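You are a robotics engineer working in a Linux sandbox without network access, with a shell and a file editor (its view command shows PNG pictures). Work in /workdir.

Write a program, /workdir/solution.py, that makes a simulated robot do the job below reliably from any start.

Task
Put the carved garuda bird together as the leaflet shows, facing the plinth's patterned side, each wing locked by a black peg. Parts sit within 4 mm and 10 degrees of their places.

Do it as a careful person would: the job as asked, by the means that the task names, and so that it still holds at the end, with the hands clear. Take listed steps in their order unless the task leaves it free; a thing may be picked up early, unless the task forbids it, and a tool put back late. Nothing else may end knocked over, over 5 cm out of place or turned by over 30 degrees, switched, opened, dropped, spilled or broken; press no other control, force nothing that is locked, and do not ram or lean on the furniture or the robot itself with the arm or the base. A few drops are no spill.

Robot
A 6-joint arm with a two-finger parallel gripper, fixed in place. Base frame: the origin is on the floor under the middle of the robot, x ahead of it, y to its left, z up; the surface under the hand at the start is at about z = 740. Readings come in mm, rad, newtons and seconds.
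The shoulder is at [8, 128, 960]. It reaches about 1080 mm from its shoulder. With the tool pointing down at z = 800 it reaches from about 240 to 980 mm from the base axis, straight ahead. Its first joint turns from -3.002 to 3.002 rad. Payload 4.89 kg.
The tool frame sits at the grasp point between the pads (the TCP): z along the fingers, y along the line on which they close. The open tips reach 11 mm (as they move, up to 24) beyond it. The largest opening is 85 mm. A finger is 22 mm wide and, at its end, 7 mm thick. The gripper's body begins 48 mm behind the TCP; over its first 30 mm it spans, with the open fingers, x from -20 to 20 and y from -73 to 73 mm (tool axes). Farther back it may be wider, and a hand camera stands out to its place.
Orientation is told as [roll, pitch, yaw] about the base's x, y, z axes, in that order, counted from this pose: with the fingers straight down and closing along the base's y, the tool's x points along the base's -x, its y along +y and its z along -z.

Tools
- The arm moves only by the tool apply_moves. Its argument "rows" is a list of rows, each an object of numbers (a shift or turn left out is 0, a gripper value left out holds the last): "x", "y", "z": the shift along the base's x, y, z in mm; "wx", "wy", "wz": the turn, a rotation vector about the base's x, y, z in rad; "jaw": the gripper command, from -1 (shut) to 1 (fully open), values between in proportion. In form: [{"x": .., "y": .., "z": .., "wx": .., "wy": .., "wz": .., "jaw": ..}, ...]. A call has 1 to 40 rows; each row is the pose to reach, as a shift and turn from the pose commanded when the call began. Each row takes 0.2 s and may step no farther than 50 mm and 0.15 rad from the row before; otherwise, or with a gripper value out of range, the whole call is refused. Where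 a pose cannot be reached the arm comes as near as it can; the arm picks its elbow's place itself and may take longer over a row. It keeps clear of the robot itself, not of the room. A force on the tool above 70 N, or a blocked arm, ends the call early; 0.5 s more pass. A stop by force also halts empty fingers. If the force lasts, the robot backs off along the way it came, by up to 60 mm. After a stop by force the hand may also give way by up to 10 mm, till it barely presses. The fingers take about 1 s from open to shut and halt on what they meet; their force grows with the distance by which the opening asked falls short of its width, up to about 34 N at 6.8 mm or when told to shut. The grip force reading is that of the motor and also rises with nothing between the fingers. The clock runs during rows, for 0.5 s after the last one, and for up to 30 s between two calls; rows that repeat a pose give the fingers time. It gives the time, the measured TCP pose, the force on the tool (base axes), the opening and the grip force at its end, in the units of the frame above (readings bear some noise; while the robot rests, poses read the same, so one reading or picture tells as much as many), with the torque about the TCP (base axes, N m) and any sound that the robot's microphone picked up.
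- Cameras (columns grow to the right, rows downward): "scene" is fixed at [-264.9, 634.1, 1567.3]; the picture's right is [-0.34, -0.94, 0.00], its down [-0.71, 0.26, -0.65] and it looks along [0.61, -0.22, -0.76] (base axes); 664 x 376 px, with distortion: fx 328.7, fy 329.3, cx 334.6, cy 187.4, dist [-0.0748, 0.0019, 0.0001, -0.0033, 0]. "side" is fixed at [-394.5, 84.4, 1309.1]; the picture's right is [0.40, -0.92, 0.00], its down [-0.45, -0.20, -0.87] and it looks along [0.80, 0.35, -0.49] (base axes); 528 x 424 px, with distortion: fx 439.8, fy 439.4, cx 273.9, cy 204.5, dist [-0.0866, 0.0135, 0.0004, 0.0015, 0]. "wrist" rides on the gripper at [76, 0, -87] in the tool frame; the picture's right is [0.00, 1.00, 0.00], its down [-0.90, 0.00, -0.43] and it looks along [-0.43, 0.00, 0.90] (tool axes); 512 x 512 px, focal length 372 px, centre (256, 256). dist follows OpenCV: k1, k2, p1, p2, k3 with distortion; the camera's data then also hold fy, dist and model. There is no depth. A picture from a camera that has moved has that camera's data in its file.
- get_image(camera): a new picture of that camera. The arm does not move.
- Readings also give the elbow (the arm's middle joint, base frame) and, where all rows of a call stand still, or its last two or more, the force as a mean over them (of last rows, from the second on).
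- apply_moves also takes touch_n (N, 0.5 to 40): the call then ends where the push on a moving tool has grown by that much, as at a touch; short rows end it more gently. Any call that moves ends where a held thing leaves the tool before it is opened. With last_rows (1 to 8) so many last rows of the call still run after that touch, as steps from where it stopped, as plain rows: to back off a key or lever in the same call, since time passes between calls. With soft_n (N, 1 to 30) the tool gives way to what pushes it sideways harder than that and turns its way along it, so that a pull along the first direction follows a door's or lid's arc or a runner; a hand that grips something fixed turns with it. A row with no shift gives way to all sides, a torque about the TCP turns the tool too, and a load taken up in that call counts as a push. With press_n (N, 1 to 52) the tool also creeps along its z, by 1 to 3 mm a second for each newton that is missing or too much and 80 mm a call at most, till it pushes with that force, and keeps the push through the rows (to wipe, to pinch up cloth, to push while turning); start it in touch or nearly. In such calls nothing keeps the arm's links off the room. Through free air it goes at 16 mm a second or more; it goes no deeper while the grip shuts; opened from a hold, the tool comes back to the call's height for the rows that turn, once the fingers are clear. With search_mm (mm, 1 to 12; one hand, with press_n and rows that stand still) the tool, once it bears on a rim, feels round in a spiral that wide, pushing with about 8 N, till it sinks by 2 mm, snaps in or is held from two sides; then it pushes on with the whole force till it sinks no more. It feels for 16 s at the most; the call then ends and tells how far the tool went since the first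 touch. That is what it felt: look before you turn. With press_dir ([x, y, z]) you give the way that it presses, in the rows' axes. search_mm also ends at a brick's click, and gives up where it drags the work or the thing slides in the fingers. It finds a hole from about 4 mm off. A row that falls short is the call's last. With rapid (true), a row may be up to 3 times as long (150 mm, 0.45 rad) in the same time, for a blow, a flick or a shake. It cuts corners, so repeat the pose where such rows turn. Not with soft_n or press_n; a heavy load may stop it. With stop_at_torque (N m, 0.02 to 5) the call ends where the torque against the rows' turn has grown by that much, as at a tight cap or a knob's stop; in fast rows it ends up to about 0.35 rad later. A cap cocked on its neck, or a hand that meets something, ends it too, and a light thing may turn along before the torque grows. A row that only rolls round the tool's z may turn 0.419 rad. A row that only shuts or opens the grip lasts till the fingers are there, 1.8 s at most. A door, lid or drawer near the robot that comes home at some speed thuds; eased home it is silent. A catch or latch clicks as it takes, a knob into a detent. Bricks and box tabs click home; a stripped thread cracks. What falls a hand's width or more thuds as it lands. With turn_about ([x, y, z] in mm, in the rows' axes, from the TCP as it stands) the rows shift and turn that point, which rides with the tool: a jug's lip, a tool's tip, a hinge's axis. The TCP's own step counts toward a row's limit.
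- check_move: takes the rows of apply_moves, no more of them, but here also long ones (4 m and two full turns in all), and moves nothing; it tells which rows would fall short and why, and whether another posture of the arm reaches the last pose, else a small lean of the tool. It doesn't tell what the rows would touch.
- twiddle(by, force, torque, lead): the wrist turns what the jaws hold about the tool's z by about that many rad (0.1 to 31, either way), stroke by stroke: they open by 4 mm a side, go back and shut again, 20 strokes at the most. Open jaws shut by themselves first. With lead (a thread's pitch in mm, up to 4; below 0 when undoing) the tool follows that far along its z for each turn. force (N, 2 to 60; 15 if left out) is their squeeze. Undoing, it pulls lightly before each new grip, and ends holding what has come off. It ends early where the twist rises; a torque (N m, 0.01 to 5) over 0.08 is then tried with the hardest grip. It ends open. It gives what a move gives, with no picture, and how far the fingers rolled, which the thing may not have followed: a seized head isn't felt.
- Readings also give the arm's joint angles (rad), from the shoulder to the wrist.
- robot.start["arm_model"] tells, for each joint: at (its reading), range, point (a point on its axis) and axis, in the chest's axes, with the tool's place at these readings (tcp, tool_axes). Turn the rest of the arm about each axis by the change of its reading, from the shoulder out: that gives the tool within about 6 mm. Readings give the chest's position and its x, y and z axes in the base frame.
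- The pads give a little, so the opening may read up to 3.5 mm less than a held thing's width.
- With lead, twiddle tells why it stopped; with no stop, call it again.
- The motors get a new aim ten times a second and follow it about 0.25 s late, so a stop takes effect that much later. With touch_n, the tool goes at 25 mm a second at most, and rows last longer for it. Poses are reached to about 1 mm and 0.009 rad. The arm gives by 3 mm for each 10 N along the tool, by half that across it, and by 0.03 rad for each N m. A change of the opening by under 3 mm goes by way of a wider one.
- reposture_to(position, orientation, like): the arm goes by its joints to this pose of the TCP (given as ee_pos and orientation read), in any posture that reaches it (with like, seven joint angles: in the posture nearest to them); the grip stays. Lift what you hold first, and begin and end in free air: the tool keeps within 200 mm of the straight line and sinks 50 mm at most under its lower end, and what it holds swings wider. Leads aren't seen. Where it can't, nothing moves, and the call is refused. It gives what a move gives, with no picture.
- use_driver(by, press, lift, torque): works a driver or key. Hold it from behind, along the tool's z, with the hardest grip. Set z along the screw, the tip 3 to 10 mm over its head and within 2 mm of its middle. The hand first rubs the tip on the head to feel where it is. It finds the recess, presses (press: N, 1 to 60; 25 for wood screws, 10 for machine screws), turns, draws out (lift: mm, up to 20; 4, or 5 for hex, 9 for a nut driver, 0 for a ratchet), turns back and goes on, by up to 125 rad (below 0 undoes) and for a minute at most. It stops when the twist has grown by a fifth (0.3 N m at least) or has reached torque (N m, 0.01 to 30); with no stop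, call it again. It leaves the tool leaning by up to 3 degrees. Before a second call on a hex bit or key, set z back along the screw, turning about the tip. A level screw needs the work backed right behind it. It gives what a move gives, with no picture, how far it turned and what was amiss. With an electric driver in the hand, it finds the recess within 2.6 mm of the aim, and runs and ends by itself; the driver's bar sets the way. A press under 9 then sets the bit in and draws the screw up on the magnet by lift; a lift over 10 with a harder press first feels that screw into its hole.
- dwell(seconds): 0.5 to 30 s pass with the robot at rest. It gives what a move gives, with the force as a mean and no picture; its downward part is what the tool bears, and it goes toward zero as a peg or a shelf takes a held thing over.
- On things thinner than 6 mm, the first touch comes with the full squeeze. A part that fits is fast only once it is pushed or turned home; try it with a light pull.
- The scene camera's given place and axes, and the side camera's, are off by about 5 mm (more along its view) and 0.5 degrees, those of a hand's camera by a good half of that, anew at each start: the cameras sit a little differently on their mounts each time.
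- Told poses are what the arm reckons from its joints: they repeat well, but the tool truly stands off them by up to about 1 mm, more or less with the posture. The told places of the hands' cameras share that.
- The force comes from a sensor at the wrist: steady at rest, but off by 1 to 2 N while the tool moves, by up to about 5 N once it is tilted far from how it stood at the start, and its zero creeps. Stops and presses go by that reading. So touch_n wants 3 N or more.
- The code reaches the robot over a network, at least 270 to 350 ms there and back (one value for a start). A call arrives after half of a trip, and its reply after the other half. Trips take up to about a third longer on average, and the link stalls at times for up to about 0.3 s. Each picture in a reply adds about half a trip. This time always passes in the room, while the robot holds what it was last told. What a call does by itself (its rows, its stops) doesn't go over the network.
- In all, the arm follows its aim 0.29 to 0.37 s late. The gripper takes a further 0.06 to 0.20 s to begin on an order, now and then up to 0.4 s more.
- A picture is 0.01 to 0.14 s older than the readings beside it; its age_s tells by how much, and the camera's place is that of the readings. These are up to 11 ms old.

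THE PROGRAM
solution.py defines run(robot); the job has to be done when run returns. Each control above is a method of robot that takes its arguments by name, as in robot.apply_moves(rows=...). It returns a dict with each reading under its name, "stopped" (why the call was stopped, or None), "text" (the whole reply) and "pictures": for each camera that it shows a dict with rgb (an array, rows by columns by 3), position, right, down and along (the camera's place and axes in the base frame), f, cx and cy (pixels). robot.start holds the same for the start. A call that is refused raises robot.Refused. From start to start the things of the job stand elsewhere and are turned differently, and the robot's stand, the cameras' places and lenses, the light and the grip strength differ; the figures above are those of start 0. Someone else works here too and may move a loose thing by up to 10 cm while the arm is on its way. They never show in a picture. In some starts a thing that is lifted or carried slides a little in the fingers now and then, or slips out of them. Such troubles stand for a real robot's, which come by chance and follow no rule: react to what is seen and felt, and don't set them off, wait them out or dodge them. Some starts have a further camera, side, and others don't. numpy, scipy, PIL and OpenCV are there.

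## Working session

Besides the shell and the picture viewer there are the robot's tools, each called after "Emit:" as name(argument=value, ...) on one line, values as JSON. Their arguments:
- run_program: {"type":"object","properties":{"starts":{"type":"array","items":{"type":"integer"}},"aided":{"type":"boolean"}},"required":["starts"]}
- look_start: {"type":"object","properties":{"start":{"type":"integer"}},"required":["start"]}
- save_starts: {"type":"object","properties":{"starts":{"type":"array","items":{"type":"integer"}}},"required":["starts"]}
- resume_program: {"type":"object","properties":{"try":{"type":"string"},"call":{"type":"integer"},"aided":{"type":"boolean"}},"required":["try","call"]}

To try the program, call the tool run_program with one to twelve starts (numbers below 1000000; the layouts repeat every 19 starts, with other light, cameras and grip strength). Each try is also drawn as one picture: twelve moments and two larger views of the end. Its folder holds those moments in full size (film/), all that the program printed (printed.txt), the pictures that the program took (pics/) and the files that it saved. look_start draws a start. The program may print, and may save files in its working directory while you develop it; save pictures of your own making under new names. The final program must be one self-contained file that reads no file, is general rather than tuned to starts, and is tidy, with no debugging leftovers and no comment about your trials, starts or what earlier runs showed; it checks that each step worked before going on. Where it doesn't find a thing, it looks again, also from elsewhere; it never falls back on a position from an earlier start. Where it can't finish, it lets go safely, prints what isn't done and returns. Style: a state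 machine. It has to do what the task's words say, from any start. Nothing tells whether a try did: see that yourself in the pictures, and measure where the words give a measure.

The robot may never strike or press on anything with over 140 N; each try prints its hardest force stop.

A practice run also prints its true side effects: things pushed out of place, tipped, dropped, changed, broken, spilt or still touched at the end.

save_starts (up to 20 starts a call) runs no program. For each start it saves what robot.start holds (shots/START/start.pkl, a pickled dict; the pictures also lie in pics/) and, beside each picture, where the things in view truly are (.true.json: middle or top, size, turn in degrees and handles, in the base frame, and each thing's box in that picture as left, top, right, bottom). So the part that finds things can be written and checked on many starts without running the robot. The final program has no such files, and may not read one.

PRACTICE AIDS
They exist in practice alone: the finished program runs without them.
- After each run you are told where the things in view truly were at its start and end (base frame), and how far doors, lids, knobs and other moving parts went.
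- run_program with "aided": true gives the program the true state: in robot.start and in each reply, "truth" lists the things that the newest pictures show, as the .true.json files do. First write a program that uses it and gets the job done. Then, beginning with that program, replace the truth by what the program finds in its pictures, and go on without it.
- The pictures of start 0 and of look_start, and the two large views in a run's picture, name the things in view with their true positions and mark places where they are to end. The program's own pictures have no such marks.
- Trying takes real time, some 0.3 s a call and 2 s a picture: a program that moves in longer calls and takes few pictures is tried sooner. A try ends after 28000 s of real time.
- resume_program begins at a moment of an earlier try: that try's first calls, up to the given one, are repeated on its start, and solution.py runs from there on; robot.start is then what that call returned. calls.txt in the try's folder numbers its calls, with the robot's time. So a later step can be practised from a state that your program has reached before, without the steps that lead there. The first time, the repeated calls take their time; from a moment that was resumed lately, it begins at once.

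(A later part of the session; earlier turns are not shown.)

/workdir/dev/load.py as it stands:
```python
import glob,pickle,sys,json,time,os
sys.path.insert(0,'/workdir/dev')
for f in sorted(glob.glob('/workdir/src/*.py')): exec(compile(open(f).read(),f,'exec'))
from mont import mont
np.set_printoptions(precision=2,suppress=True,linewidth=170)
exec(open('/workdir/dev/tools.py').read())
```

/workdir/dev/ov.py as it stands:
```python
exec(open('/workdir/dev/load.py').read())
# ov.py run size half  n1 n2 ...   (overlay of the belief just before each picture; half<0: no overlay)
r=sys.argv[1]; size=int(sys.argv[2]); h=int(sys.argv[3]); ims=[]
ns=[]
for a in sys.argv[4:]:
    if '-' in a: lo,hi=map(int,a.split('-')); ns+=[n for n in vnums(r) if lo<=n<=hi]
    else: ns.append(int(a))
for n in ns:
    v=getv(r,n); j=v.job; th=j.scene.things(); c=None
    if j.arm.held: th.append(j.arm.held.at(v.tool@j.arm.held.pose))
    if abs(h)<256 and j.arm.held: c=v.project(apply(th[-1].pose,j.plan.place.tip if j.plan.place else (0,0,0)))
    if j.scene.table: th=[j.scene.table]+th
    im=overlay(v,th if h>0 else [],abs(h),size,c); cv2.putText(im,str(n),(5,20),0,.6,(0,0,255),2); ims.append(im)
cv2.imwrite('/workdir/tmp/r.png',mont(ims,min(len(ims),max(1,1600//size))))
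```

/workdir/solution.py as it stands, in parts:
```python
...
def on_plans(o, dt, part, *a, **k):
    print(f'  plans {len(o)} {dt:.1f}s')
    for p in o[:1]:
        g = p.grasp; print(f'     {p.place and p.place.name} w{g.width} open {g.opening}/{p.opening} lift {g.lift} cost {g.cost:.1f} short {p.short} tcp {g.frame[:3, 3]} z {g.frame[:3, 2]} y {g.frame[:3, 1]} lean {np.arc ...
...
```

Emit:
run_program(starts=[0,1,2,3,5,8,10,11,13,14,16,18], aided=true)

```text
start 0: the program ran to its end; ended at 20 s after 17 calls; force stops 0; side effects: none; picture: runs/027_start0/film.png
truly, at the start (base frame, mm): bird plinth middle [429.0, 527.0, 754.0], turned 5.0 degrees; carved bird body middle [327.0, 385.0, 768.0], turned -81.0 degrees; bird leg middle [234.0, 418.0, 780.0], turned -96.0 degrees; carved wing middle [719.0, 493.0, 793.0], turned 171.0 degrees; black locking peg middle [-22.0, 587.0, 745.0], turned 113.0 degrees; bird leg middle [159.0, 390.0, 780.0], turned -64.0 degrees; carved wing middle [802.0, 383.0, 793.0], turned -9.0 degrees; black locking peg middle [72.0, 391.0, 746.0], turned -102.0 degrees; fan-shaped tail middle [654.0, 402.0, 807.0], turned -9.0 degrees; bird neck middle [512.0, 304.0, 768.0], turned -33.0 degrees; beaked bird head middle [523.0, 379.0, 756.0], turned -151.0 degrees; red crest middle [198.0, 520.0, 773.0], turned -33.0 degrees; wing holder middle [751.0, 437.0, 753.0], turned -9.0 degrees
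truly, at the end (base frame, mm): bird plinth middle [429.0, 527.0, 754.0], turned 5.0 degrees; carved bird body middle [327.0, 385.0, 768.0], turned -81.0 degrees; bird leg middle [234.0, 418.0, 780.0], turned -96.0 degrees; carved wing middle [719.0, 493.0, 793.0], turned 171.0 degrees; black locking peg middle [-22.0, 587.0, 745.0], turned 113.0 degrees; bird leg middle [159.0, 390.0, 780.0], turned -64.0 degrees; carved wing middle [802.0, 383.0, 793.0], turned -9.0 degrees; black locking peg middle [72.0, 391.0, 746.0], turned -102.0 degrees; fan-shaped tail middle [654.0, 402.0, 807.0], turned -9.0 degrees; bird neck middle [512.0, 304.0, 768.0], turned -33.0 degrees; beaked bird head middle [523.0, 379.0, 756.0], turned -151.0 degrees; red crest middle [198.0, 520.0, 773.0], turned -33.0 degrees; blue-skirted little puppet middle [-383.0, 592.0, 797.0], turned -9.0 degrees; leg holder middle [158.0, 596.0, 751.0], turned -33.0 degrees
END RECOVER undone ['left leg', 'right leg', 'body', 'left wing', 'right wing', 'left peg', 'right peg', 'tail', 'neck', 'head', 'crest'] clock 19.8 cpu 133 real 292 MB 200

start 1: the program ran to its end; ended at 357 s after 187 calls; force stops 0; side effects: none; picture: runs/027_start1/film.png
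truly, at the start (base frame, mm): bird plinth middle [512.0, 446.0, 754.0], turned -9.0 degrees; carved bird body middle [328.0, 321.0, 768.0], turned 6.0 degrees; bird leg middle [228.0, 375.0, 780.0], turned 68.0 degrees; carved wing middle [755.0, 419.0, 793.0], turned -169.0 degrees; black locking peg middle [64.0, 456.0, 746.0], turned -82.0 degrees; bird leg middle [206.0, 637.0, 780.0], turned -106.0 degrees; carved wing middle [870.0, 344.0, 793.0], turned 11.0 degrees; black locking peg middle [163.0, 352.0, 746.0], turned -61.0 degrees; fan-shaped tail middle [724.0, 312.0, 807.0], turned 11.0 degrees; bird neck middle [116.0, 612.0, 768.0], turned 126.0 degrees; beaked bird head middle [452.0, 279.0, 756.0], turned 85.0 degrees; red crest middle [334.0, 447.0, 773.0], turned -6.0 degrees; wing holder middle [803.0, 377.0, 753.0], turned 11.0 degrees
truly, at the end (base frame, mm): bird plinth middle [512.0, 446.0, 754.0], turned -9.0 degrees; carved bird body middle [513.0, 454.0, 846.0], turned -9.0 degrees; bird leg middle [526.0, 444.0, 791.0], turned -9.0 degrees; carved wing middle [680.0, 394.0, 755.0], turned 45.0 degrees; black locking peg middle [64.0, 456.0, 746.0], turned -82.0 degrees; bird leg middle [497.0, 449.0, 791.0], turned -9.0 degrees; carved wing middle [870.0, 344.0, 793.0], turned 11.0 degrees; black locking peg middle [163.0, 352.0, 746.0], turned -61.0 degrees; fan-shaped tail middle [724.0, 312.0, 807.0], turned 11.0 degrees; bird neck middle [116.0, 612.0, 768.0], turned 126.0 degrees; beaked bird head middle [452.0, 279.0, 756.0], turned 85.0 degrees; red crest middle [334.0, 447.0, 773.0], turned -6.0 degrees; wing holder middle [803.0, 377.0, 753.0], turned 11.0 degrees; bird leaflet middle [544.0, 704.0, 873.0], turned -11.0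 degrees; leg holder middle [264.0, 498.0, 751.0], turned -6.0 degrees
KeyError: slice(None, 1, None)
END APPROACH undone ['left wing', 'right wing', 'left peg', 'right peg', 'tail', 'neck', 'head', 'crest'] clock 355.9 cpu 56 real 442 MB 242

start 2: the program ran to its end; ended at 293 s after 152 calls; force stops 0; side effects: none; picture: runs/027_start2/film.png
truly, at the start (base frame, mm): bird plinth middle [462.0, 542.0, 754.0], turned 6.0 degrees; carved bird body middle [343.0, 406.0, 768.0], turned 115.0 degrees; bird leg middle [207.0, 667.0, 780.0], turned -90.0 degrees; carved wing middle [730.0, 505.0, 793.0], turned 174.0 degrees; black locking peg middle [7.0, 461.0, 746.0], turned -173.0 degrees; bird leg middle [68.0, 711.0, 780.0], turned -129.0 degrees; carved wing middle [819.0, 401.0, 793.0], turned -6.0 degrees; black locking peg middle [281.0, 631.0, 746.0], turned -121.0 degrees; fan-shaped tail middle [670.0, 411.0, 807.0], turned -6.0 degrees; bird neck middle [147.0, 363.0, 768.0], turned 162.0 degrees; beaked bird head middle [568.0, 342.0, 756.0], turned 68.0 degrees; red crest middle [252.0, 505.0, 773.0], turned -6.0 degrees
truly, at the end (base frame, mm): bird plinth middle [462.0, 542.0, 754.0], turned 6.0 degrees; carved bird body middle [316.0, 512.0, 776.0], turned -178.0 degrees; bird leg middle [447.0, 541.0, 791.0], turned 8.0 degrees; carved wing middle [730.0, 505.0, 793.0], turned 174.0 degrees; black locking peg middle [7.0, 461.0, 746.0], turned -173.0 degrees; bird leg middle [477.0, 544.0, 791.0], turned 7.0 degrees; carved wing middle [819.0, 401.0, 793.0], turned -6.0 degrees; black locking peg middle [281.0, 631.0, 746.0], turned -121.0 degrees; fan-shaped tail middle [670.0, 411.0, 807.0], turned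 -6.0 degrees; bird neck middle [147.0, 363.0, 768.0], turned 162.0 degrees; beaked bird head middle [568.0, 342.0, 756.0], turned 68.0 degrees; red crest middle [252.0, 505.0, 773.0], turned -6.0 degrees; leg holder middle [182.0, 555.0, 751.0], turned -6.0 degrees; bird leaflet middle [441.0, 789.0, 873.0], turned -11.0 degrees; wing holder middle [764.0, 452.0, 753.0], turned -6.0 degrees
KeyError: slice(None, 1, None)
END APPROACH undone ['body', 'left wing', 'right wing', 'left peg', 'right peg', 'tail', 'neck', 'head', 'crest'] clock 292.6 cpu 60 real 398 MB 239

start 3: the program ran to its end; ended at 534 s after 271 calls; force stops 0; side effects: none; picture: runs/027_start3/film.png
truly, at the start (base frame, mm): bird plinth middle [582.0, 461.0, 754.0], turned -3.0 degrees; carved bird body middle [394.0, 314.0, 768.0], turned 1.0 degrees; bird leg middle [232.0, 678.0, 780.0], turned 23.0 degrees; carved wing middle [800.0, 367.0, 793.0], turned -160.0 degrees; black locking peg middle [156.0, 411.0, 746.0], turned -19.0 degrees; bird leg middle [352.0, 613.0, 780.0], turned 88.0 degrees; carved wing middle [925.0, 311.0, 793.0], turned 20.0 degrees; black locking peg middle [223.0, 316.0, 746.0], turned -3.0 degrees; fan-shaped tail middle [786.0, 255.0, 807.0], turned 20.0 degrees; bird neck middle [458.0, 370.0, 768.0], turned -39.0 degrees; beaked bird head middle [618.0, 260.0, 756.0], turned 11.0 degrees; red crest middle [392.0, 432.0, 773.0], turned -9.0 degrees; leg holder middle [325.0, 486.0, 751.0], turned -9.0 degrees
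truly, at the end (base frame, mm): bird plinth middle [582.0, 461.0, 754.0], turned -3.0 degrees; carved bird body middle [583.0, 468.0, 846.0], turned -4.0 degrees; bird leg middle [567.0, 461.0, 791.0], turned -3.0 degrees; carved wing middle [510.0, 476.0, 885.0], turned 176.0 degrees; black locking peg middle [156.0, 411.0, 746.0], turned -19.0 degrees; bird leg middle [597.0, 459.0, 791.0], turned -3.0 degrees; carved wing middle [914.0, 459.0, 753.0], turned 178.0 degrees; black locking peg middle [223.0, 316.0, 746.0], turned -3.0 degrees; fan-shaped tail middle [787.0, 255.0, 807.0], turned 20.0 degrees; bird neck middle [458.0, 370.0, 768.0], turned -39.0 degrees; beaked bird head middle [618.0, 260.0, 756.0], turned 11.0 degrees; red crest middle [392.0, 432.0, 773.0], turned -9.0 degrees; wing holder middle [854.0, 333.0, 753.0], turned 20.0 degrees; bird leaflet middle [631.0, 648.0, 873.0], turned -22.0 degrees
KeyError: slice(None, 1, None)
END APPROACH undone ['left wing', 'left peg', 'right peg', 'tail', 'neck', 'head', 'crest'] clock 533.1 cpu 67 real 540 MB 272

start 5: the program ran to its end; ended at 909 s after 486 calls; force stops 0; side effects: none; picture: runs/027_start5/film.png
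truly, at the start (base frame, mm): bird plinth middle [405.0, 482.0, 754.0], turned -9.0 degrees; carved bird body middle [315.0, 354.0, 768.0], turned -119.0 degrees; bird leg middle [47.0, 404.0, 780.0], turned -88.0 degrees; carved wing middle [658.0, 470.0, 793.0], turned -165.0 degrees; black locking peg middle [99.0, 716.0, 746.0], turned 36.0 degrees; bird leg middle [85.0, 346.0, 780.0], turned 135.0 degrees; carved wing middle [778.0, 405.0, 793.0], turned 15.0 degrees; black locking peg middle [247.0, 595.0, 746.0], turned -85.0 degrees; fan-shaped tail middle [636.0, 360.0, 807.0], turned 15.0 degrees; bird neck middle [431.0, 316.0, 768.0], turned -127.0 degrees; beaked bird head middle [546.0, 288.0, 756.0], turned -130.0 degrees; red crest middle [224.0, 424.0, 773.0], turned -23.0 degrees
truly, at the end (base frame, mm): bird plinth middle [406.0, 482.0, 754.0], turned -9.0 degrees; carved bird body middle [407.0, 489.0, 846.0], turned -9.0 degrees; bird leg middle [391.0, 484.0, 791.0], turned -9.0 degrees; carved wing middle [336.0, 505.0, 885.0], turned 171.0 degrees; black locking peg middle [426.0, 490.0, 865.0], turned -110.0 degrees; bird leg middle [421.0, 480.0, 791.0], turned -9.0 degrees; carved wing middle [480.0, 482.0, 885.0], turned -9.0 degrees; black locking peg middle [390.0, 496.0, 865.0], turned 91.0 degrees; fan-shaped tail middle [411.0, 515.0, 915.0], turned -9.0 degrees; bird neck middle [404.0, 469.0, 889.0], turned -97.0 degrees; beaked bird head middle [403.0, 460.0, 922.0], turned -9.0 degrees; red crest middle [404.0, 470.0, 949.0], turned 81.0 degrees; leg holder middle [172.0, 493.0, 751.0], turned -23.0 degrees; bird leaflet middle [451.0, 739.0, 873.0], turned -5.0 degrees; wing holder middle [709.0, 432.0, 753.0], turned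 15.0 degrees
END DONE undone [] clock 909.3 cpu 106 real 843 MB 268

start 8: the program ran to its end; ended at 300 s after 157 calls; force stops 0; side effects: none; picture: runs/027_start8/film.png
truly, at the start (base frame, mm): bird plinth middle [432.0, 392.0, 754.0], turned 8.0 degrees; carved bird body middle [312.0, 229.0, 768.0], turned 164.0 degrees; bird leg middle [404.0, 194.0, 780.0], turned 109.0 degrees; carved wing middle [715.0, 355.0, 793.0], turned 179.0 degrees; black locking peg middle [310.0, 488.0, 746.0], turned -130.0 degrees; bird leg middle [7.0, 337.0, 780.0], turned -46.0 degrees; carved wing middle [812.0, 258.0, 793.0], turned -1.0 degrees; black locking peg middle [152.0, 377.0, 767.0], turned -9.0 degrees; fan-shaped tail middle [662.0, 256.0, 807.0], turned -1.0 degrees; bird neck middle [240.0, 305.0, 768.0], turned 142.0 degrees; beaked bird head middle [578.0, 205.0, 756.0], turned -79.0 degrees; red crest middle [251.0, 361.0, 773.0], turned -9.0 degrees; leg holder middle [184.0, 415.0, 751.0], turned -9.0 degrees; bird leaflet middle [486.0, 621.0, 873.0], turned -15.0 degrees
truly, at the end (base frame, mm): bird plinth middle [432.0, 392.0, 754.0], turned 7.0 degrees; carved bird body middle [317.0, 276.0, 768.0], turned 65.0 degrees; bird leg middle [447.0, 394.0, 791.0], turned 8.0 degrees; carved wing middle [715.0, 355.0, 793.0], turned 179.0 degrees; black locking peg middle [310.0, 488.0, 746.0], turned -130.0 degrees; bird leg middle [417.0, 390.0, 791.0], turned 7.0 degrees; carved wing middle [812.0, 258.0, 793.0], turned -1.0 degrees; black locking peg middle [152.0, 377.0, 767.0], turned -9.0 degrees; fan-shaped tail middle [662.0, 256.0, 807.0], turned -1.0 degrees; bird neck middle [245.0, 302.0, 752.0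], turned 74.0 degrees; beaked bird head middle [578.0, 205.0, 756.0], turned -79.0 degrees; red crest middle [251.0, 361.0, 773.0], turned -9.0 degrees; leg holder middle [184.0, 415.0, 751.0], turned -9.0 degrees; bird leaflet middle [486.0, 621.0, 873.0], turned -15.0 degrees
KeyError: slice(None, 1, None)
END APPROACH undone ['body', 'left wing', 'right wing', 'left peg', 'right peg', 'tail', 'neck', 'head', 'crest'] clock 298.9 cpu 57 real 393 MB 240

start 10: the program ran to its end; ended at 725 s after 392 calls; force stops 0; side effects: garuda body on the floor; picture: runs/027_start10/film.png
truly, at the start (base frame, mm): bird plinth middle [623.0, -45.0, 754.0], turned -50.0 degrees; carved bird body middle [414.0, -43.0, 768.0], turned -115.0 degrees; bird leg middle [554.0, 279.0, 780.0], turned 76.0 degrees; carved wing middle [847.0, -225.0, 793.0], turned 134.0 degrees; black locking peg middle [379.0, 202.0, 768.0], turned 49.0 degrees; bird leg middle [329.0, 332.0, 780.0], turned -37.0 degrees; carved wing middle [848.0, -362.0, 793.0], turned -46.0 degrees; black locking peg middle [344.0, 78.0, 746.0], turned 29.0 degrees; fan-shaped tail middle [740.0, -259.0, 807.0], turned -46.0 degrees; bird neck middle [303.0, 208.0, 768.0], turned 48.0 degrees; beaked bird head middle [485.0, -146.0, 756.0], turned 5.0 degrees; red crest middle [521.0, 77.0, 773.0], turned -46.0 degrees; leg holder middle [499.0, 161.0, 751.0], turned -46.0 degrees; wing holder middle [839.0, -288.0, 753.0], turned -46.0 degrees
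truly, at the end (base frame, mm): bird plinth middle [623.0, -45.0, 754.0], turned -50.0 degrees; carved bird body middle [120.0, -502.0, 28.0], turned -58.0 degrees; bird leg middle [632.0, -56.0, 791.0], turned -50.0 degrees; carved wing middle [847.0, -225.0, 793.0], turned 134.0 degrees; black locking peg middle [379.0, 202.0, 768.0], turned 49.0 degrees; bird leg middle [613.0, -33.0, 791.0], turned -51.0 degrees; carved wing middle [848.0, -362.0, 793.0], turned -46.0 degrees; black locking peg middle [344.0, 78.0, 746.0], turned 29.0 degrees; fan-shaped tail middle [740.0, -259.0, 807.0], turned -46.0 degrees; bird neck middle [303.0, 208.0, 768.0], turned 48.0 degrees; beaked bird head middle [485.0, -146.0, 756.0], turned 5.0 degrees; red crest middle [521.0, 77.0, 773.0], turned -46.0 degrees; bird leaflet middle [850.0, 114.0, 873.0], turned -54.0 degrees; wing holder middle [839.0, -288.0, 753.0], turned -46.0 degrees
END RECOVER undone ['body', 'left wing', 'right wing', 'left peg', 'right peg', 'tail', 'neck', 'head', 'crest'] clock 723.9 cpu 89 real 658 MB 237

start 11: the program ran to its end; ended at 777 s after 395 calls; force stops 0; side effects: garuda body on the floor; picture: runs/027_start11/film.png
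truly, at the start (base frame, mm): bird plinth middle [492.0, 356.0, 754.0], turned 132.0 degrees; carved bird body middle [351.0, 292.0, 768.0], turned 80.0 degrees; bird leg middle [227.0, 652.0, 780.0], turned 162.0 degrees; carved wing middle [806.0, 471.0, 793.0], turned 170.0 degrees; black locking peg middle [277.0, 402.0, 746.0], turned -90.0 degrees; bird leg middle [250.0, 340.0, 780.0], turned -135.0 degrees; carved wing middle [887.0, 360.0, 793.0], turned -10.0 degrees; black locking peg middle [191.0, 407.0, 746.0], turned -100.0 degrees; fan-shaped tail middle [739.0, 381.0, 807.0], turned -10.0 degrees; bird neck middle [420.0, 481.0, 768.0], turned -87.0 degrees; beaked bird head middle [646.0, 311.0, 756.0], turned 122.0 degrees; red crest middle [294.0, 487.0, 773.0], turned 2.0 degrees; bird leaflet middle [555.0, 699.0, 873.0], turned -10.0 degrees; leg holder middle [217.0, 527.0, 751.0], turned 2.0 degrees
truly, at the end (base frame, mm): bird plinth middle [492.0, 356.0, 754.0], turned 132.0 degrees; carved bird body middle [282.0, 124.0, 28.0], turned -71.0 degrees; bird leg middle [482.0, 367.0, 791.0], turned 132.0 degrees; carved wing middle [806.0, 471.0, 793.0], turned 170.0 degrees; black locking peg middle [277.0, 402.0, 746.0], turned -90.0 degrees; bird leg middle [502.0, 346.0, 791.0], turned 133.0 degrees; carved wing middle [887.0, 360.0, 793.0], turned -10.0 degrees; black locking peg middle [191.0, 407.0, 746.0], turned -100.0 degrees; fan-shaped tail middle [739.0, 381.0, 807.0], turned -10.0 degrees; bird neck middle [420.0, 481.0, 768.0], turned -87.0 degrees; beaked bird head middle [646.0, 311.0, 756.0], turned 122.0 degrees; red crest middle [294.0, 487.0, 773.0], turned 2.0 degrees; bird leaflet middle [555.0, 699.0, 873.0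], turned -10.0 degrees; leg holder middle [217.0, 527.0, 751.0], turned 2.0 degrees
END RECOVER undone ['body', 'left wing', 'right wing', 'left peg', 'right peg', 'tail', 'neck', 'head', 'crest'] clock 775.9 cpu 88 real 655 MB 243

start 13: the program ran to its end; ended at 188 s after 93 calls; force stops 0; side effects: none; picture: runs/027_start13/film.png
truly, at the start (base frame, mm): bird plinth middle [405.0, 552.0, 754.0], turned -9.0 degrees; carved bird body middle [330.0, 398.0, 768.0], turned 136.0 degrees; bird leg middle [35.0, 419.0, 780.0], turned 116.0 degrees; carved wing middle [646.0, 514.0, 793.0], turned -179.0 degrees; black locking peg middle [-63.0, 756.0, 746.0], turned -93.0 degrees; bird leg middle [-25.0, 598.0, 780.0], turned 136.0 degrees; carved wing middle [747.0, 421.0, 793.0], turned 1.0 degrees; black locking peg middle [12.0, 497.0, 746.0], turned -100.0 degrees; fan-shaped tail middle [598.0, 413.0, 807.0], turned 1.0 degrees; bird neck middle [171.0, 446.0, 751.0], turned 174.0 degrees; beaked bird head middle [502.0, 371.0, 756.0], turned -173.0 degrees; red crest middle [232.0, 544.0, 773.0], turned -13.0 degrees; leg holder middle [168.0, 603.0, 751.0], turned -13.0 degrees
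truly, at the end (base frame, mm): bird plinth middle [405.0, 552.0, 754.0], turned -9.0 degrees; carved bird body middle [330.0, 398.0, 768.0], turned 136.0 degrees; bird leg middle [294.0, 527.0, 751.0], turned 28.0 degrees; carved wing middle [646.0, 514.0, 793.0], turned -179.0 degrees; black locking peg middle [-63.0, 756.0, 746.0], turned -93.0 degrees; bird leg middle [-25.0, 598.0, 780.0], turned 136.0 degrees; carved wing middle [747.0, 421.0, 793.0], turned 1.0 degrees; black locking peg middle [12.0, 497.0, 746.0], turned -100.0 degrees; fan-shaped tail middle [598.0, 413.0, 807.0], turned 1.0 degrees; bird neck middle [171.0, 446.0, 751.0], turned 174.0 degrees; beaked bird head middle [502.0, 371.0, 756.0], turned -173.0 degrees; red crest middle [232.0, 544.0, 773.0], turned -13.0 degrees; leg holder middle [168.0, 603.0, 751.0], turned -13.0 degrees; bird leaflet middle [419.0, 825.0, 873.0], turned -12.0 degrees; wing holder middle [687.0, 465.0, 753.0], turned 1.0 degrees
KeyError: slice(None, 1, None)
END APPROACH undone ['left leg', 'right leg', 'body', 'left wing', 'right wing', 'left peg', 'right peg', 'tail', 'neck', 'head', 'crest'] clock 187.5 cpu 37 real 281 MB 243

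start 14: the program ran to its end; ended at 405 s after 217 calls; force stops 0; side effects: none; picture: runs/027_start14/film.png
truly, at the start (base frame, mm): bird plinth middle [577.0, 54.0, 754.0], turned -54.0 degrees; carved bird body middle [404.0, 8.0, 768.0], turned -11.0 degrees; bird leg middle [331.0, 94.0, 780.0], turned 172.0 degrees; carved wing middle [828.0, -120.0, 793.0], turned 118.0 degrees; black locking peg middle [247.0, 363.0, 746.0], turned 135.0 degrees; bird leg middle [453.0, 421.0, 780.0], turned 84.0 degrees; carved wing middle [791.0, -252.0, 793.0], turned -62.0 degrees; black locking peg middle [560.0, 370.0, 746.0], turned -133.0 degrees; fan-shaped tail middle [716.0, -122.0, 807.0], turned -62.0 degrees; bird neck middle [246.0, 183.0, 768.0], turned 65.0 degrees; beaked bird head middle [541.0, -113.0, 756.0], turned -150.0 degrees; red crest middle [462.0, 130.0, 773.0], turned -47.0 degrees; leg holder middle [442.0, 214.0, 751.0], turned -47.0 degrees
truly, at the end (base frame, mm): bird plinth middle [577.0, 54.0, 754.0], turned -54.0 degrees; carved bird body middle [543.0, -81.0, 768.0], turned 157.0 degrees; bird leg middle [569.0, 66.0, 791.0], turned -53.0 degrees; carved wing middle [828.0, -120.0, 793.0], turned 118.0 degrees; black locking peg middle [247.0, 363.0, 746.0], turned 135.0 degrees; bird leg middle [586.0, 42.0, 791.0], turned -54.0 degrees; carved wing middle [791.0, -252.0, 793.0], turned -62.0 degrees; black locking peg middle [560.0, 370.0, 746.0], turned -133.0 degrees; fan-shaped tail middle [716.0, -122.0, 807.0], turned -62.0 degrees; bird neck middle [246.0, 183.0, 768.0], turned 65.0 degrees; beaked bird head middle [560.0, -127.0, 756.0], turned 145.0 degrees; red crest middle [462.0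, 130.0, 773.0], turned -47.0 degrees; wing holder middle [803.0, -178.0, 753.0], turned -62.0 degrees; leg holder middle [442.0, 214.0, 751.0], turned -47.0 degrees; bird leaflet middle [796.0, 211.0, 873.0], turned -56.0 degrees
KeyError: slice(None, 1, None)
END APPROACH undone ['body', 'left wing', 'right wing', 'left peg', 'right peg', 'tail', 'neck', 'head', 'crest'] clock 403.9 cpu 60 real 462 MB 262

start 16: the program ran to its end; ended at 121 s after 62 calls; force stops 0; side effects: none; picture: runs/027_start16/film.png
truly, at the start (base frame, mm): bird plinth middle [441.0, 517.0, 754.0], turned -9.0 degrees; carved bird body middle [272.0, 367.0, 768.0], turned -23.0 degrees; bird leg middle [94.0, 403.0, 780.0], turned -105.0 degrees; carved wing middle [644.0, 491.0, 793.0], turned -175.0 degrees; black locking peg middle [31.0, 558.0, 759.0], turned -9.0 degrees; bird leg middle [230.0, 713.0, 753.0], turned -23.0 degrees; carved wing middle [750.0, 404.0, 793.0], turned 5.0 degrees; black locking peg middle [25.0, 465.0, 746.0], turned -13.0 degrees; fan-shaped tail middle [601.0, 387.0, 807.0], turned 5.0 degrees; bird neck middle [161.0, 753.0, 768.0], turned -25.0 degrees; beaked bird head middle [463.0, 316.0, 756.0], turned 61.0 degrees; red crest middle [222.0, 545.0, 773.0], turned -9.0 degrees; wing holder middle [687.0, 444.0, 753.0], turned 5.0 degrees
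truly, at the end (base frame, mm): bird plinth middle [441.0, 517.0, 754.0], turned -9.0 degrees; carved bird body middle [272.0, 367.0, 768.0], turned -23.0 degrees; bird leg middle [94.0, 403.0, 780.0], turned -105.0 degrees; carved wing middle [644.0, 491.0, 793.0], turned -175.0 degrees; black locking peg middle [31.0, 558.0, 759.0], turned -9.0 degrees; bird leg middle [230.0, 713.0, 753.0], turned -23.0 degrees; carved wing middle [750.0, 404.0, 793.0], turned 5.0 degrees; black locking peg middle [25.0, 465.0, 746.0], turned -13.0 degrees; fan-shaped tail middle [601.0, 387.0, 807.0], turned 5.0 degrees; bird neck middle [161.0, 753.0, 768.0], turned -25.0 degrees; beaked bird head middle [463.0, 316.0, 756.0], turned 61.0 degrees; red crest middle [222.0, 545.0, 773.0], turned -9.0 degrees; leg holder middle [155.0, 599.0, 751.0], turned -9.0 degrees; bird leaflet middle [473.0, 779.0, 873.0], turned -10.0 degrees
KeyError: slice(None, 1, None)
END APPROACH undone ['left leg', 'right leg', 'body', 'left wing', 'right wing', 'left peg', 'right peg', 'tail', 'neck', 'head', 'crest'] clock 120.7 cpu 30 real 205 MB 246

start 18: the program ran to its end; ended at 322 s after 156 calls; force stops 0; side effects: none; picture: runs/027_start18/film.png
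truly, at the start (base frame, mm): bird plinth middle [412.0, 512.0, 754.0], turned 8.0 degrees; carved bird body middle [329.0, 306.0, 768.0], turned 166.0 degrees; bird leg middle [180.0, 395.0, 780.0], turned 109.0 degrees; carved wing middle [683.0, 449.0, 793.0], turned -176.0 degrees; black locking peg middle [-35.0, 570.0, 746.0], turned -64.0 degrees; bird leg middle [135.0, 337.0, 780.0], turned -127.0 degrees; carved wing middle [789.0, 362.0, 793.0], turned 4.0 degrees; black locking peg middle [104.0, 413.0, 746.0], turned -140.0 degrees; fan-shaped tail middle [641.0, 346.0, 807.0], turned 4.0 degrees; bird neck middle [22.0, 372.0, 768.0], turned 52.0 degrees; beaked bird head middle [571.0, 276.0, 756.0], turned -107.0 degrees; red crest middle [213.0, 437.0, 773.0], turned -27.0 degrees; leg holder middle [166.0, 510.0, 751.0], turned -27.0 degrees; bird leaflet middle [479.0, 725.0, 873.0], turned 3.0 degrees
truly, at the end (base frame, mm): bird plinth middle [412.0, 512.0, 754.0], turned 8.0 degrees; carved bird body middle [445.0, 342.0, 768.0], turned -139.0 degrees; bird leg middle [427.0, 514.0, 791.0], turned 8.0 degrees; carved wing middle [683.0, 449.0, 793.0], turned -176.0 degrees; black locking peg middle [-35.0, 570.0, 746.0], turned -64.0 degrees; bird leg middle [398.0, 510.0, 791.0], turned 8.0 degrees; carved wing middle [789.0, 362.0, 793.0], turned 4.0 degrees; black locking peg middle [104.0, 413.0, 746.0], turned -140.0 degrees; fan-shaped tail middle [641.0, 346.0, 807.0], turned 4.0 degrees; bird neck middle [22.0, 372.0, 768.0], turned 52.0 degrees; beaked bird head middle [571.0, 276.0, 756.0], turned -107.0 degrees; red crest middle [213.0, 437.0, 773.0], turned -27.0 degrees; leg holder middle [166.0, 510.0, 751.0], turned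 -27.0 degrees; wing holder middle [727.0, 403.0, 753.0], turned 4.0 degrees; bird leaflet middle [479.0, 725.0, 873.0], turned 3.0 degrees
KeyError: slice(None, 1, None)
END APPROACH undone ['body', 'left wing', 'right wing', 'left peg', 'right peg', 'tail', 'neck', 'head', 'crest'] clock 320.9 cpu 59 real 394 MB 240
```

```bash
cd /workdir; sed -i 's/    for p in o\[:1\]:/    for p in (o[:1] if isinstance(o, list) else []):/' dev/trace.py; rm -rf runs/*/pics; W=200 dev/lg 027_start0 0 99 | head -50; python3 dev/ov.py 027_start0 400 256 0-20
```

```text
== SURVEY None #0 clock 0 cpu 0 real 0
 #1 move 4 [ 0. 0. 70.7] j9.0 tNone -> [506.5, 326.0, 1090.0] F[-0.3, 0.4, -0.1] w85.3 
 #2 look eye [ 431. 325. 1177.]
 #4 move 11 [129. 228.3 -10.9] j1.0 tNone -> [635.9, 554.5, 1078.8] F[-1.6, 0.1, 1.5] w85.3 
 #5 look eye [ 592. 579. 1183.]
 #7 move 10 [-242.7 -66.7 0.1] j1.0 tNone -> [393.4, 487.9, 1079.1] F[-0.7, 0.6, 0.4] w85.3 
 #8 look eye [ 345. 500. 1183.]
 #10 move 7 [-115.7 211.2 -1.6] j1.0 tNone -> [277.3, 698.6, 1077.0] F[-2.2, 0.6, 1.7] w85.3 
 #11 look eye [ 253. 712. 1189.]
 #13 move 8 [-305.3 -38.1 1.9] j1.0 tNone -> [-27.5, 660.5, 1079.1] F[-1.0, 0.9, 0.9] w85.3 
 #14 look eye [ -77. 660. 1183.]
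 #16 move 7 [ -59.3 -247.2 0.1] j1.0 tNone -> [-87.1, 413.0, 1079.1] F[0.0, 0.9, 2.0] w85.3 
 #17 look eye [-136. 401. 1183.]
 like 0.84 [best_of] plinth [429.1 527.2 754. ] yaw 5.2 tilt 0.0 | err [0.1 0.2 0. ] tyaw 5 ttilt 0
 like 0.84 [best_of] plinth [429.1 527.2 754. ] yaw 5.2 tilt 0.0 | err [0.1 0.2 0. ] tyaw 5 ttilt 0
 like 0.84 [best_of] plinth [429.1 527.2 754. ] yaw 5.1 tilt 0.0 | err [0.1 0.2 0. ] tyaw 5 ttilt 0
 like 0.84 [best_of] plinth [429.1 527.2 754. ] yaw 5.2 tilt 0.0 | err [0.1 0.2 0. ] tyaw 5 ttilt 0
 like 0.87 [calibrate] plinth [429. 526.5 754. ] yaw 5.3 tilt 0.0 | err [-0. -0.5 -0. ] tyaw 5 ttilt 0
 like 0.52 [best_of] wing holder [170.1 589.9 753. ] yaw -32.6 tilt 0.0
 like 0.47 [best_of] wing holder [151.9 601.5 753. ] yaw 147.1 tilt 0.0
 like 0.71 [best_of] wing holder [749.9 436.4 753. ] yaw -9.0 tilt 0.0
 like 0.71 [best_of] wing holder [749.9 436.4 753. ] yaw -9.0 tilt 0.0
 like 0.91 [best_of] leg holder [157.4 595.8 751. ] yaw -32.7 tilt 0.0 | err [-0.6 -0.2 -0. ] tyaw -33 ttilt 0
 like 0.91 [best_of] leg holder [157.4 595.8 751. ] yaw -32.7 tilt 0.0 | err [-0.6 -0.2 -0. ] tyaw -33 ttilt 0
 like 0.91 [best_of] leg holder [157.4 595.8 751. ] yaw -32.7 tilt 0.0 | err [-0.6 -0.2 -0. ] tyaw -33 ttilt 0
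 like 0.91 [best_of] leg holder [157.4 595.8 751. ] yaw -32.7 tilt 0.0 | err [-0.6 -0.2 -0. ] tyaw -33 ttilt 0
 like 0.88 [best_of] leaflet [497.9 740.4 872.5] yaw -7.0 tilt 0.0
 like 0.88 [best_of] leaflet [497.9 740.4 872.5] yaw -7.0 tilt 0.0
 like 0.55 [best_of] leaflet [501.5 776.4 872.5] yaw -7.2 tilt 0.0
 like 0.83 [best_of] wing [801.4 382.3 790.3] yaw -9.1 tilt 0.5 | err [-0.6 -0.7 -2.7] tyaw -9 ttilt 0
 like 0.83 [best_of] wing [801.5 382.3 790.2] yaw -9.0 tilt 0.4 | err [-0.5 -0.7 -2.8] tyaw -9 ttilt 0
 like 0.59 [best_of] wing [631.2 401.5 819.6] yaw -12.6 tilt 71.8 | err [-87.8 -91.5 26.6] tyaw 171 ttilt 0
 like 0.82 [best_of] wing [719.8 492.3 793. ] yaw 171.0 tilt 0.0 | err [ 0.8 -0.7 -0. ] tyaw 171 ttilt 0
 like 0.65 [best_of] wing [710. 492.2 817.8] yaw -11.4 tilt 103.0 | err [-9. -0.8 24.8] tyaw 171 ttilt 0
 like 0.81 [best_of] tail [653.6 401.2 807. ] yaw -9.1 tilt 0.0 | err [-0.4 -0.8 -0. ] tyaw -9 ttilt 0
 like 0.81 [best_of] tail [653.6 401.1 807. ] yaw -9.0 tilt 0.0 | err [-0.4 -0.9 -0. ] tyaw -9 ttilt 0
 like 0.66 [best_of] tail [665.5 399.6 812.1] yaw -8.9 tilt 51.4 | err [11.5 -2.4 5.1] tyaw -9 ttilt 0
 like 0.90 [best_of] body [325.2 384.3 768. ] yaw -81.0 tilt 0.0 | err [-1.8 -0.7 -0. ] tyaw -81 ttilt 0
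 like 0.90 [best_of] body [325.2 384.3 768. ] yaw -81.0 tilt 0.0 | err [-1.8 -0.7 -0. ] tyaw -81 ttilt 0
 like 0.81 [best_of] body [325.2 383.8 771.8] yaw -46.6 tilt 151.0 | err [-1.8 -1.2 3.8] tyaw -81 ttilt 0
 like 0.82 [best_of] head [522.7 378.7 756. ] yaw -151.3 tilt 0.0 | err [-0.3 -0.3 -0. ] tyaw -151 ttilt 0
 like 0.77 [best_of] leg [158.2 389.6 780.5] yaw -62.7 tilt 0.0 | err [-0.8 -0.4 0.5] tyaw -64 ttilt 0
 like 0.71 [best_of] leg [167.7 391.7 780.5] yaw 87.8 tilt 0.0 | err [8.7 1.7 0.5] tyaw -64 ttilt 0
 like 0.74 [best_of] leg [233.3 417.2 780.5] yaw -94.9 tilt 0.0 | err [-0.7 -0.8 0.5] tyaw -96 ttilt 0
 like 0.74 [best_of] leg [233.3 417.2 780.5] yaw -94.9 tilt 0.0 | err [-0.7 -0.8 0.5] tyaw -96 ttilt 0
 like 0.75 [best_of] leg [233.3 417.2 780.5] yaw -94.8 tilt 0.0 | err [-0.7 -0.8 0.5] tyaw -96 ttilt 0
 like 0.74 [best_of] leg [233.3 417.2 780.5] yaw -94.8 tilt 0.0 | err [-0.7 -0.8 0.5] tyaw -96 ttilt 0
 like 0.75 [best_of] leg [233.3 417.2 780.5] yaw -94.9 tilt 0.0 | err [-0.7 -0.8 0.5] tyaw -96 ttilt 0
 like 0.81 [best_of] neck [511. 303.9 768. ] yaw 53.0 tilt 0.0 | err [-1. -0.1 -0. ] tyaw -33 ttilt 0
 like 0.81 [best_of] neck [511. 303.9 768. ] yaw 65.6 tilt 0.0 | err [-1. -0.1 0. ] tyaw -33 ttilt 0
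```

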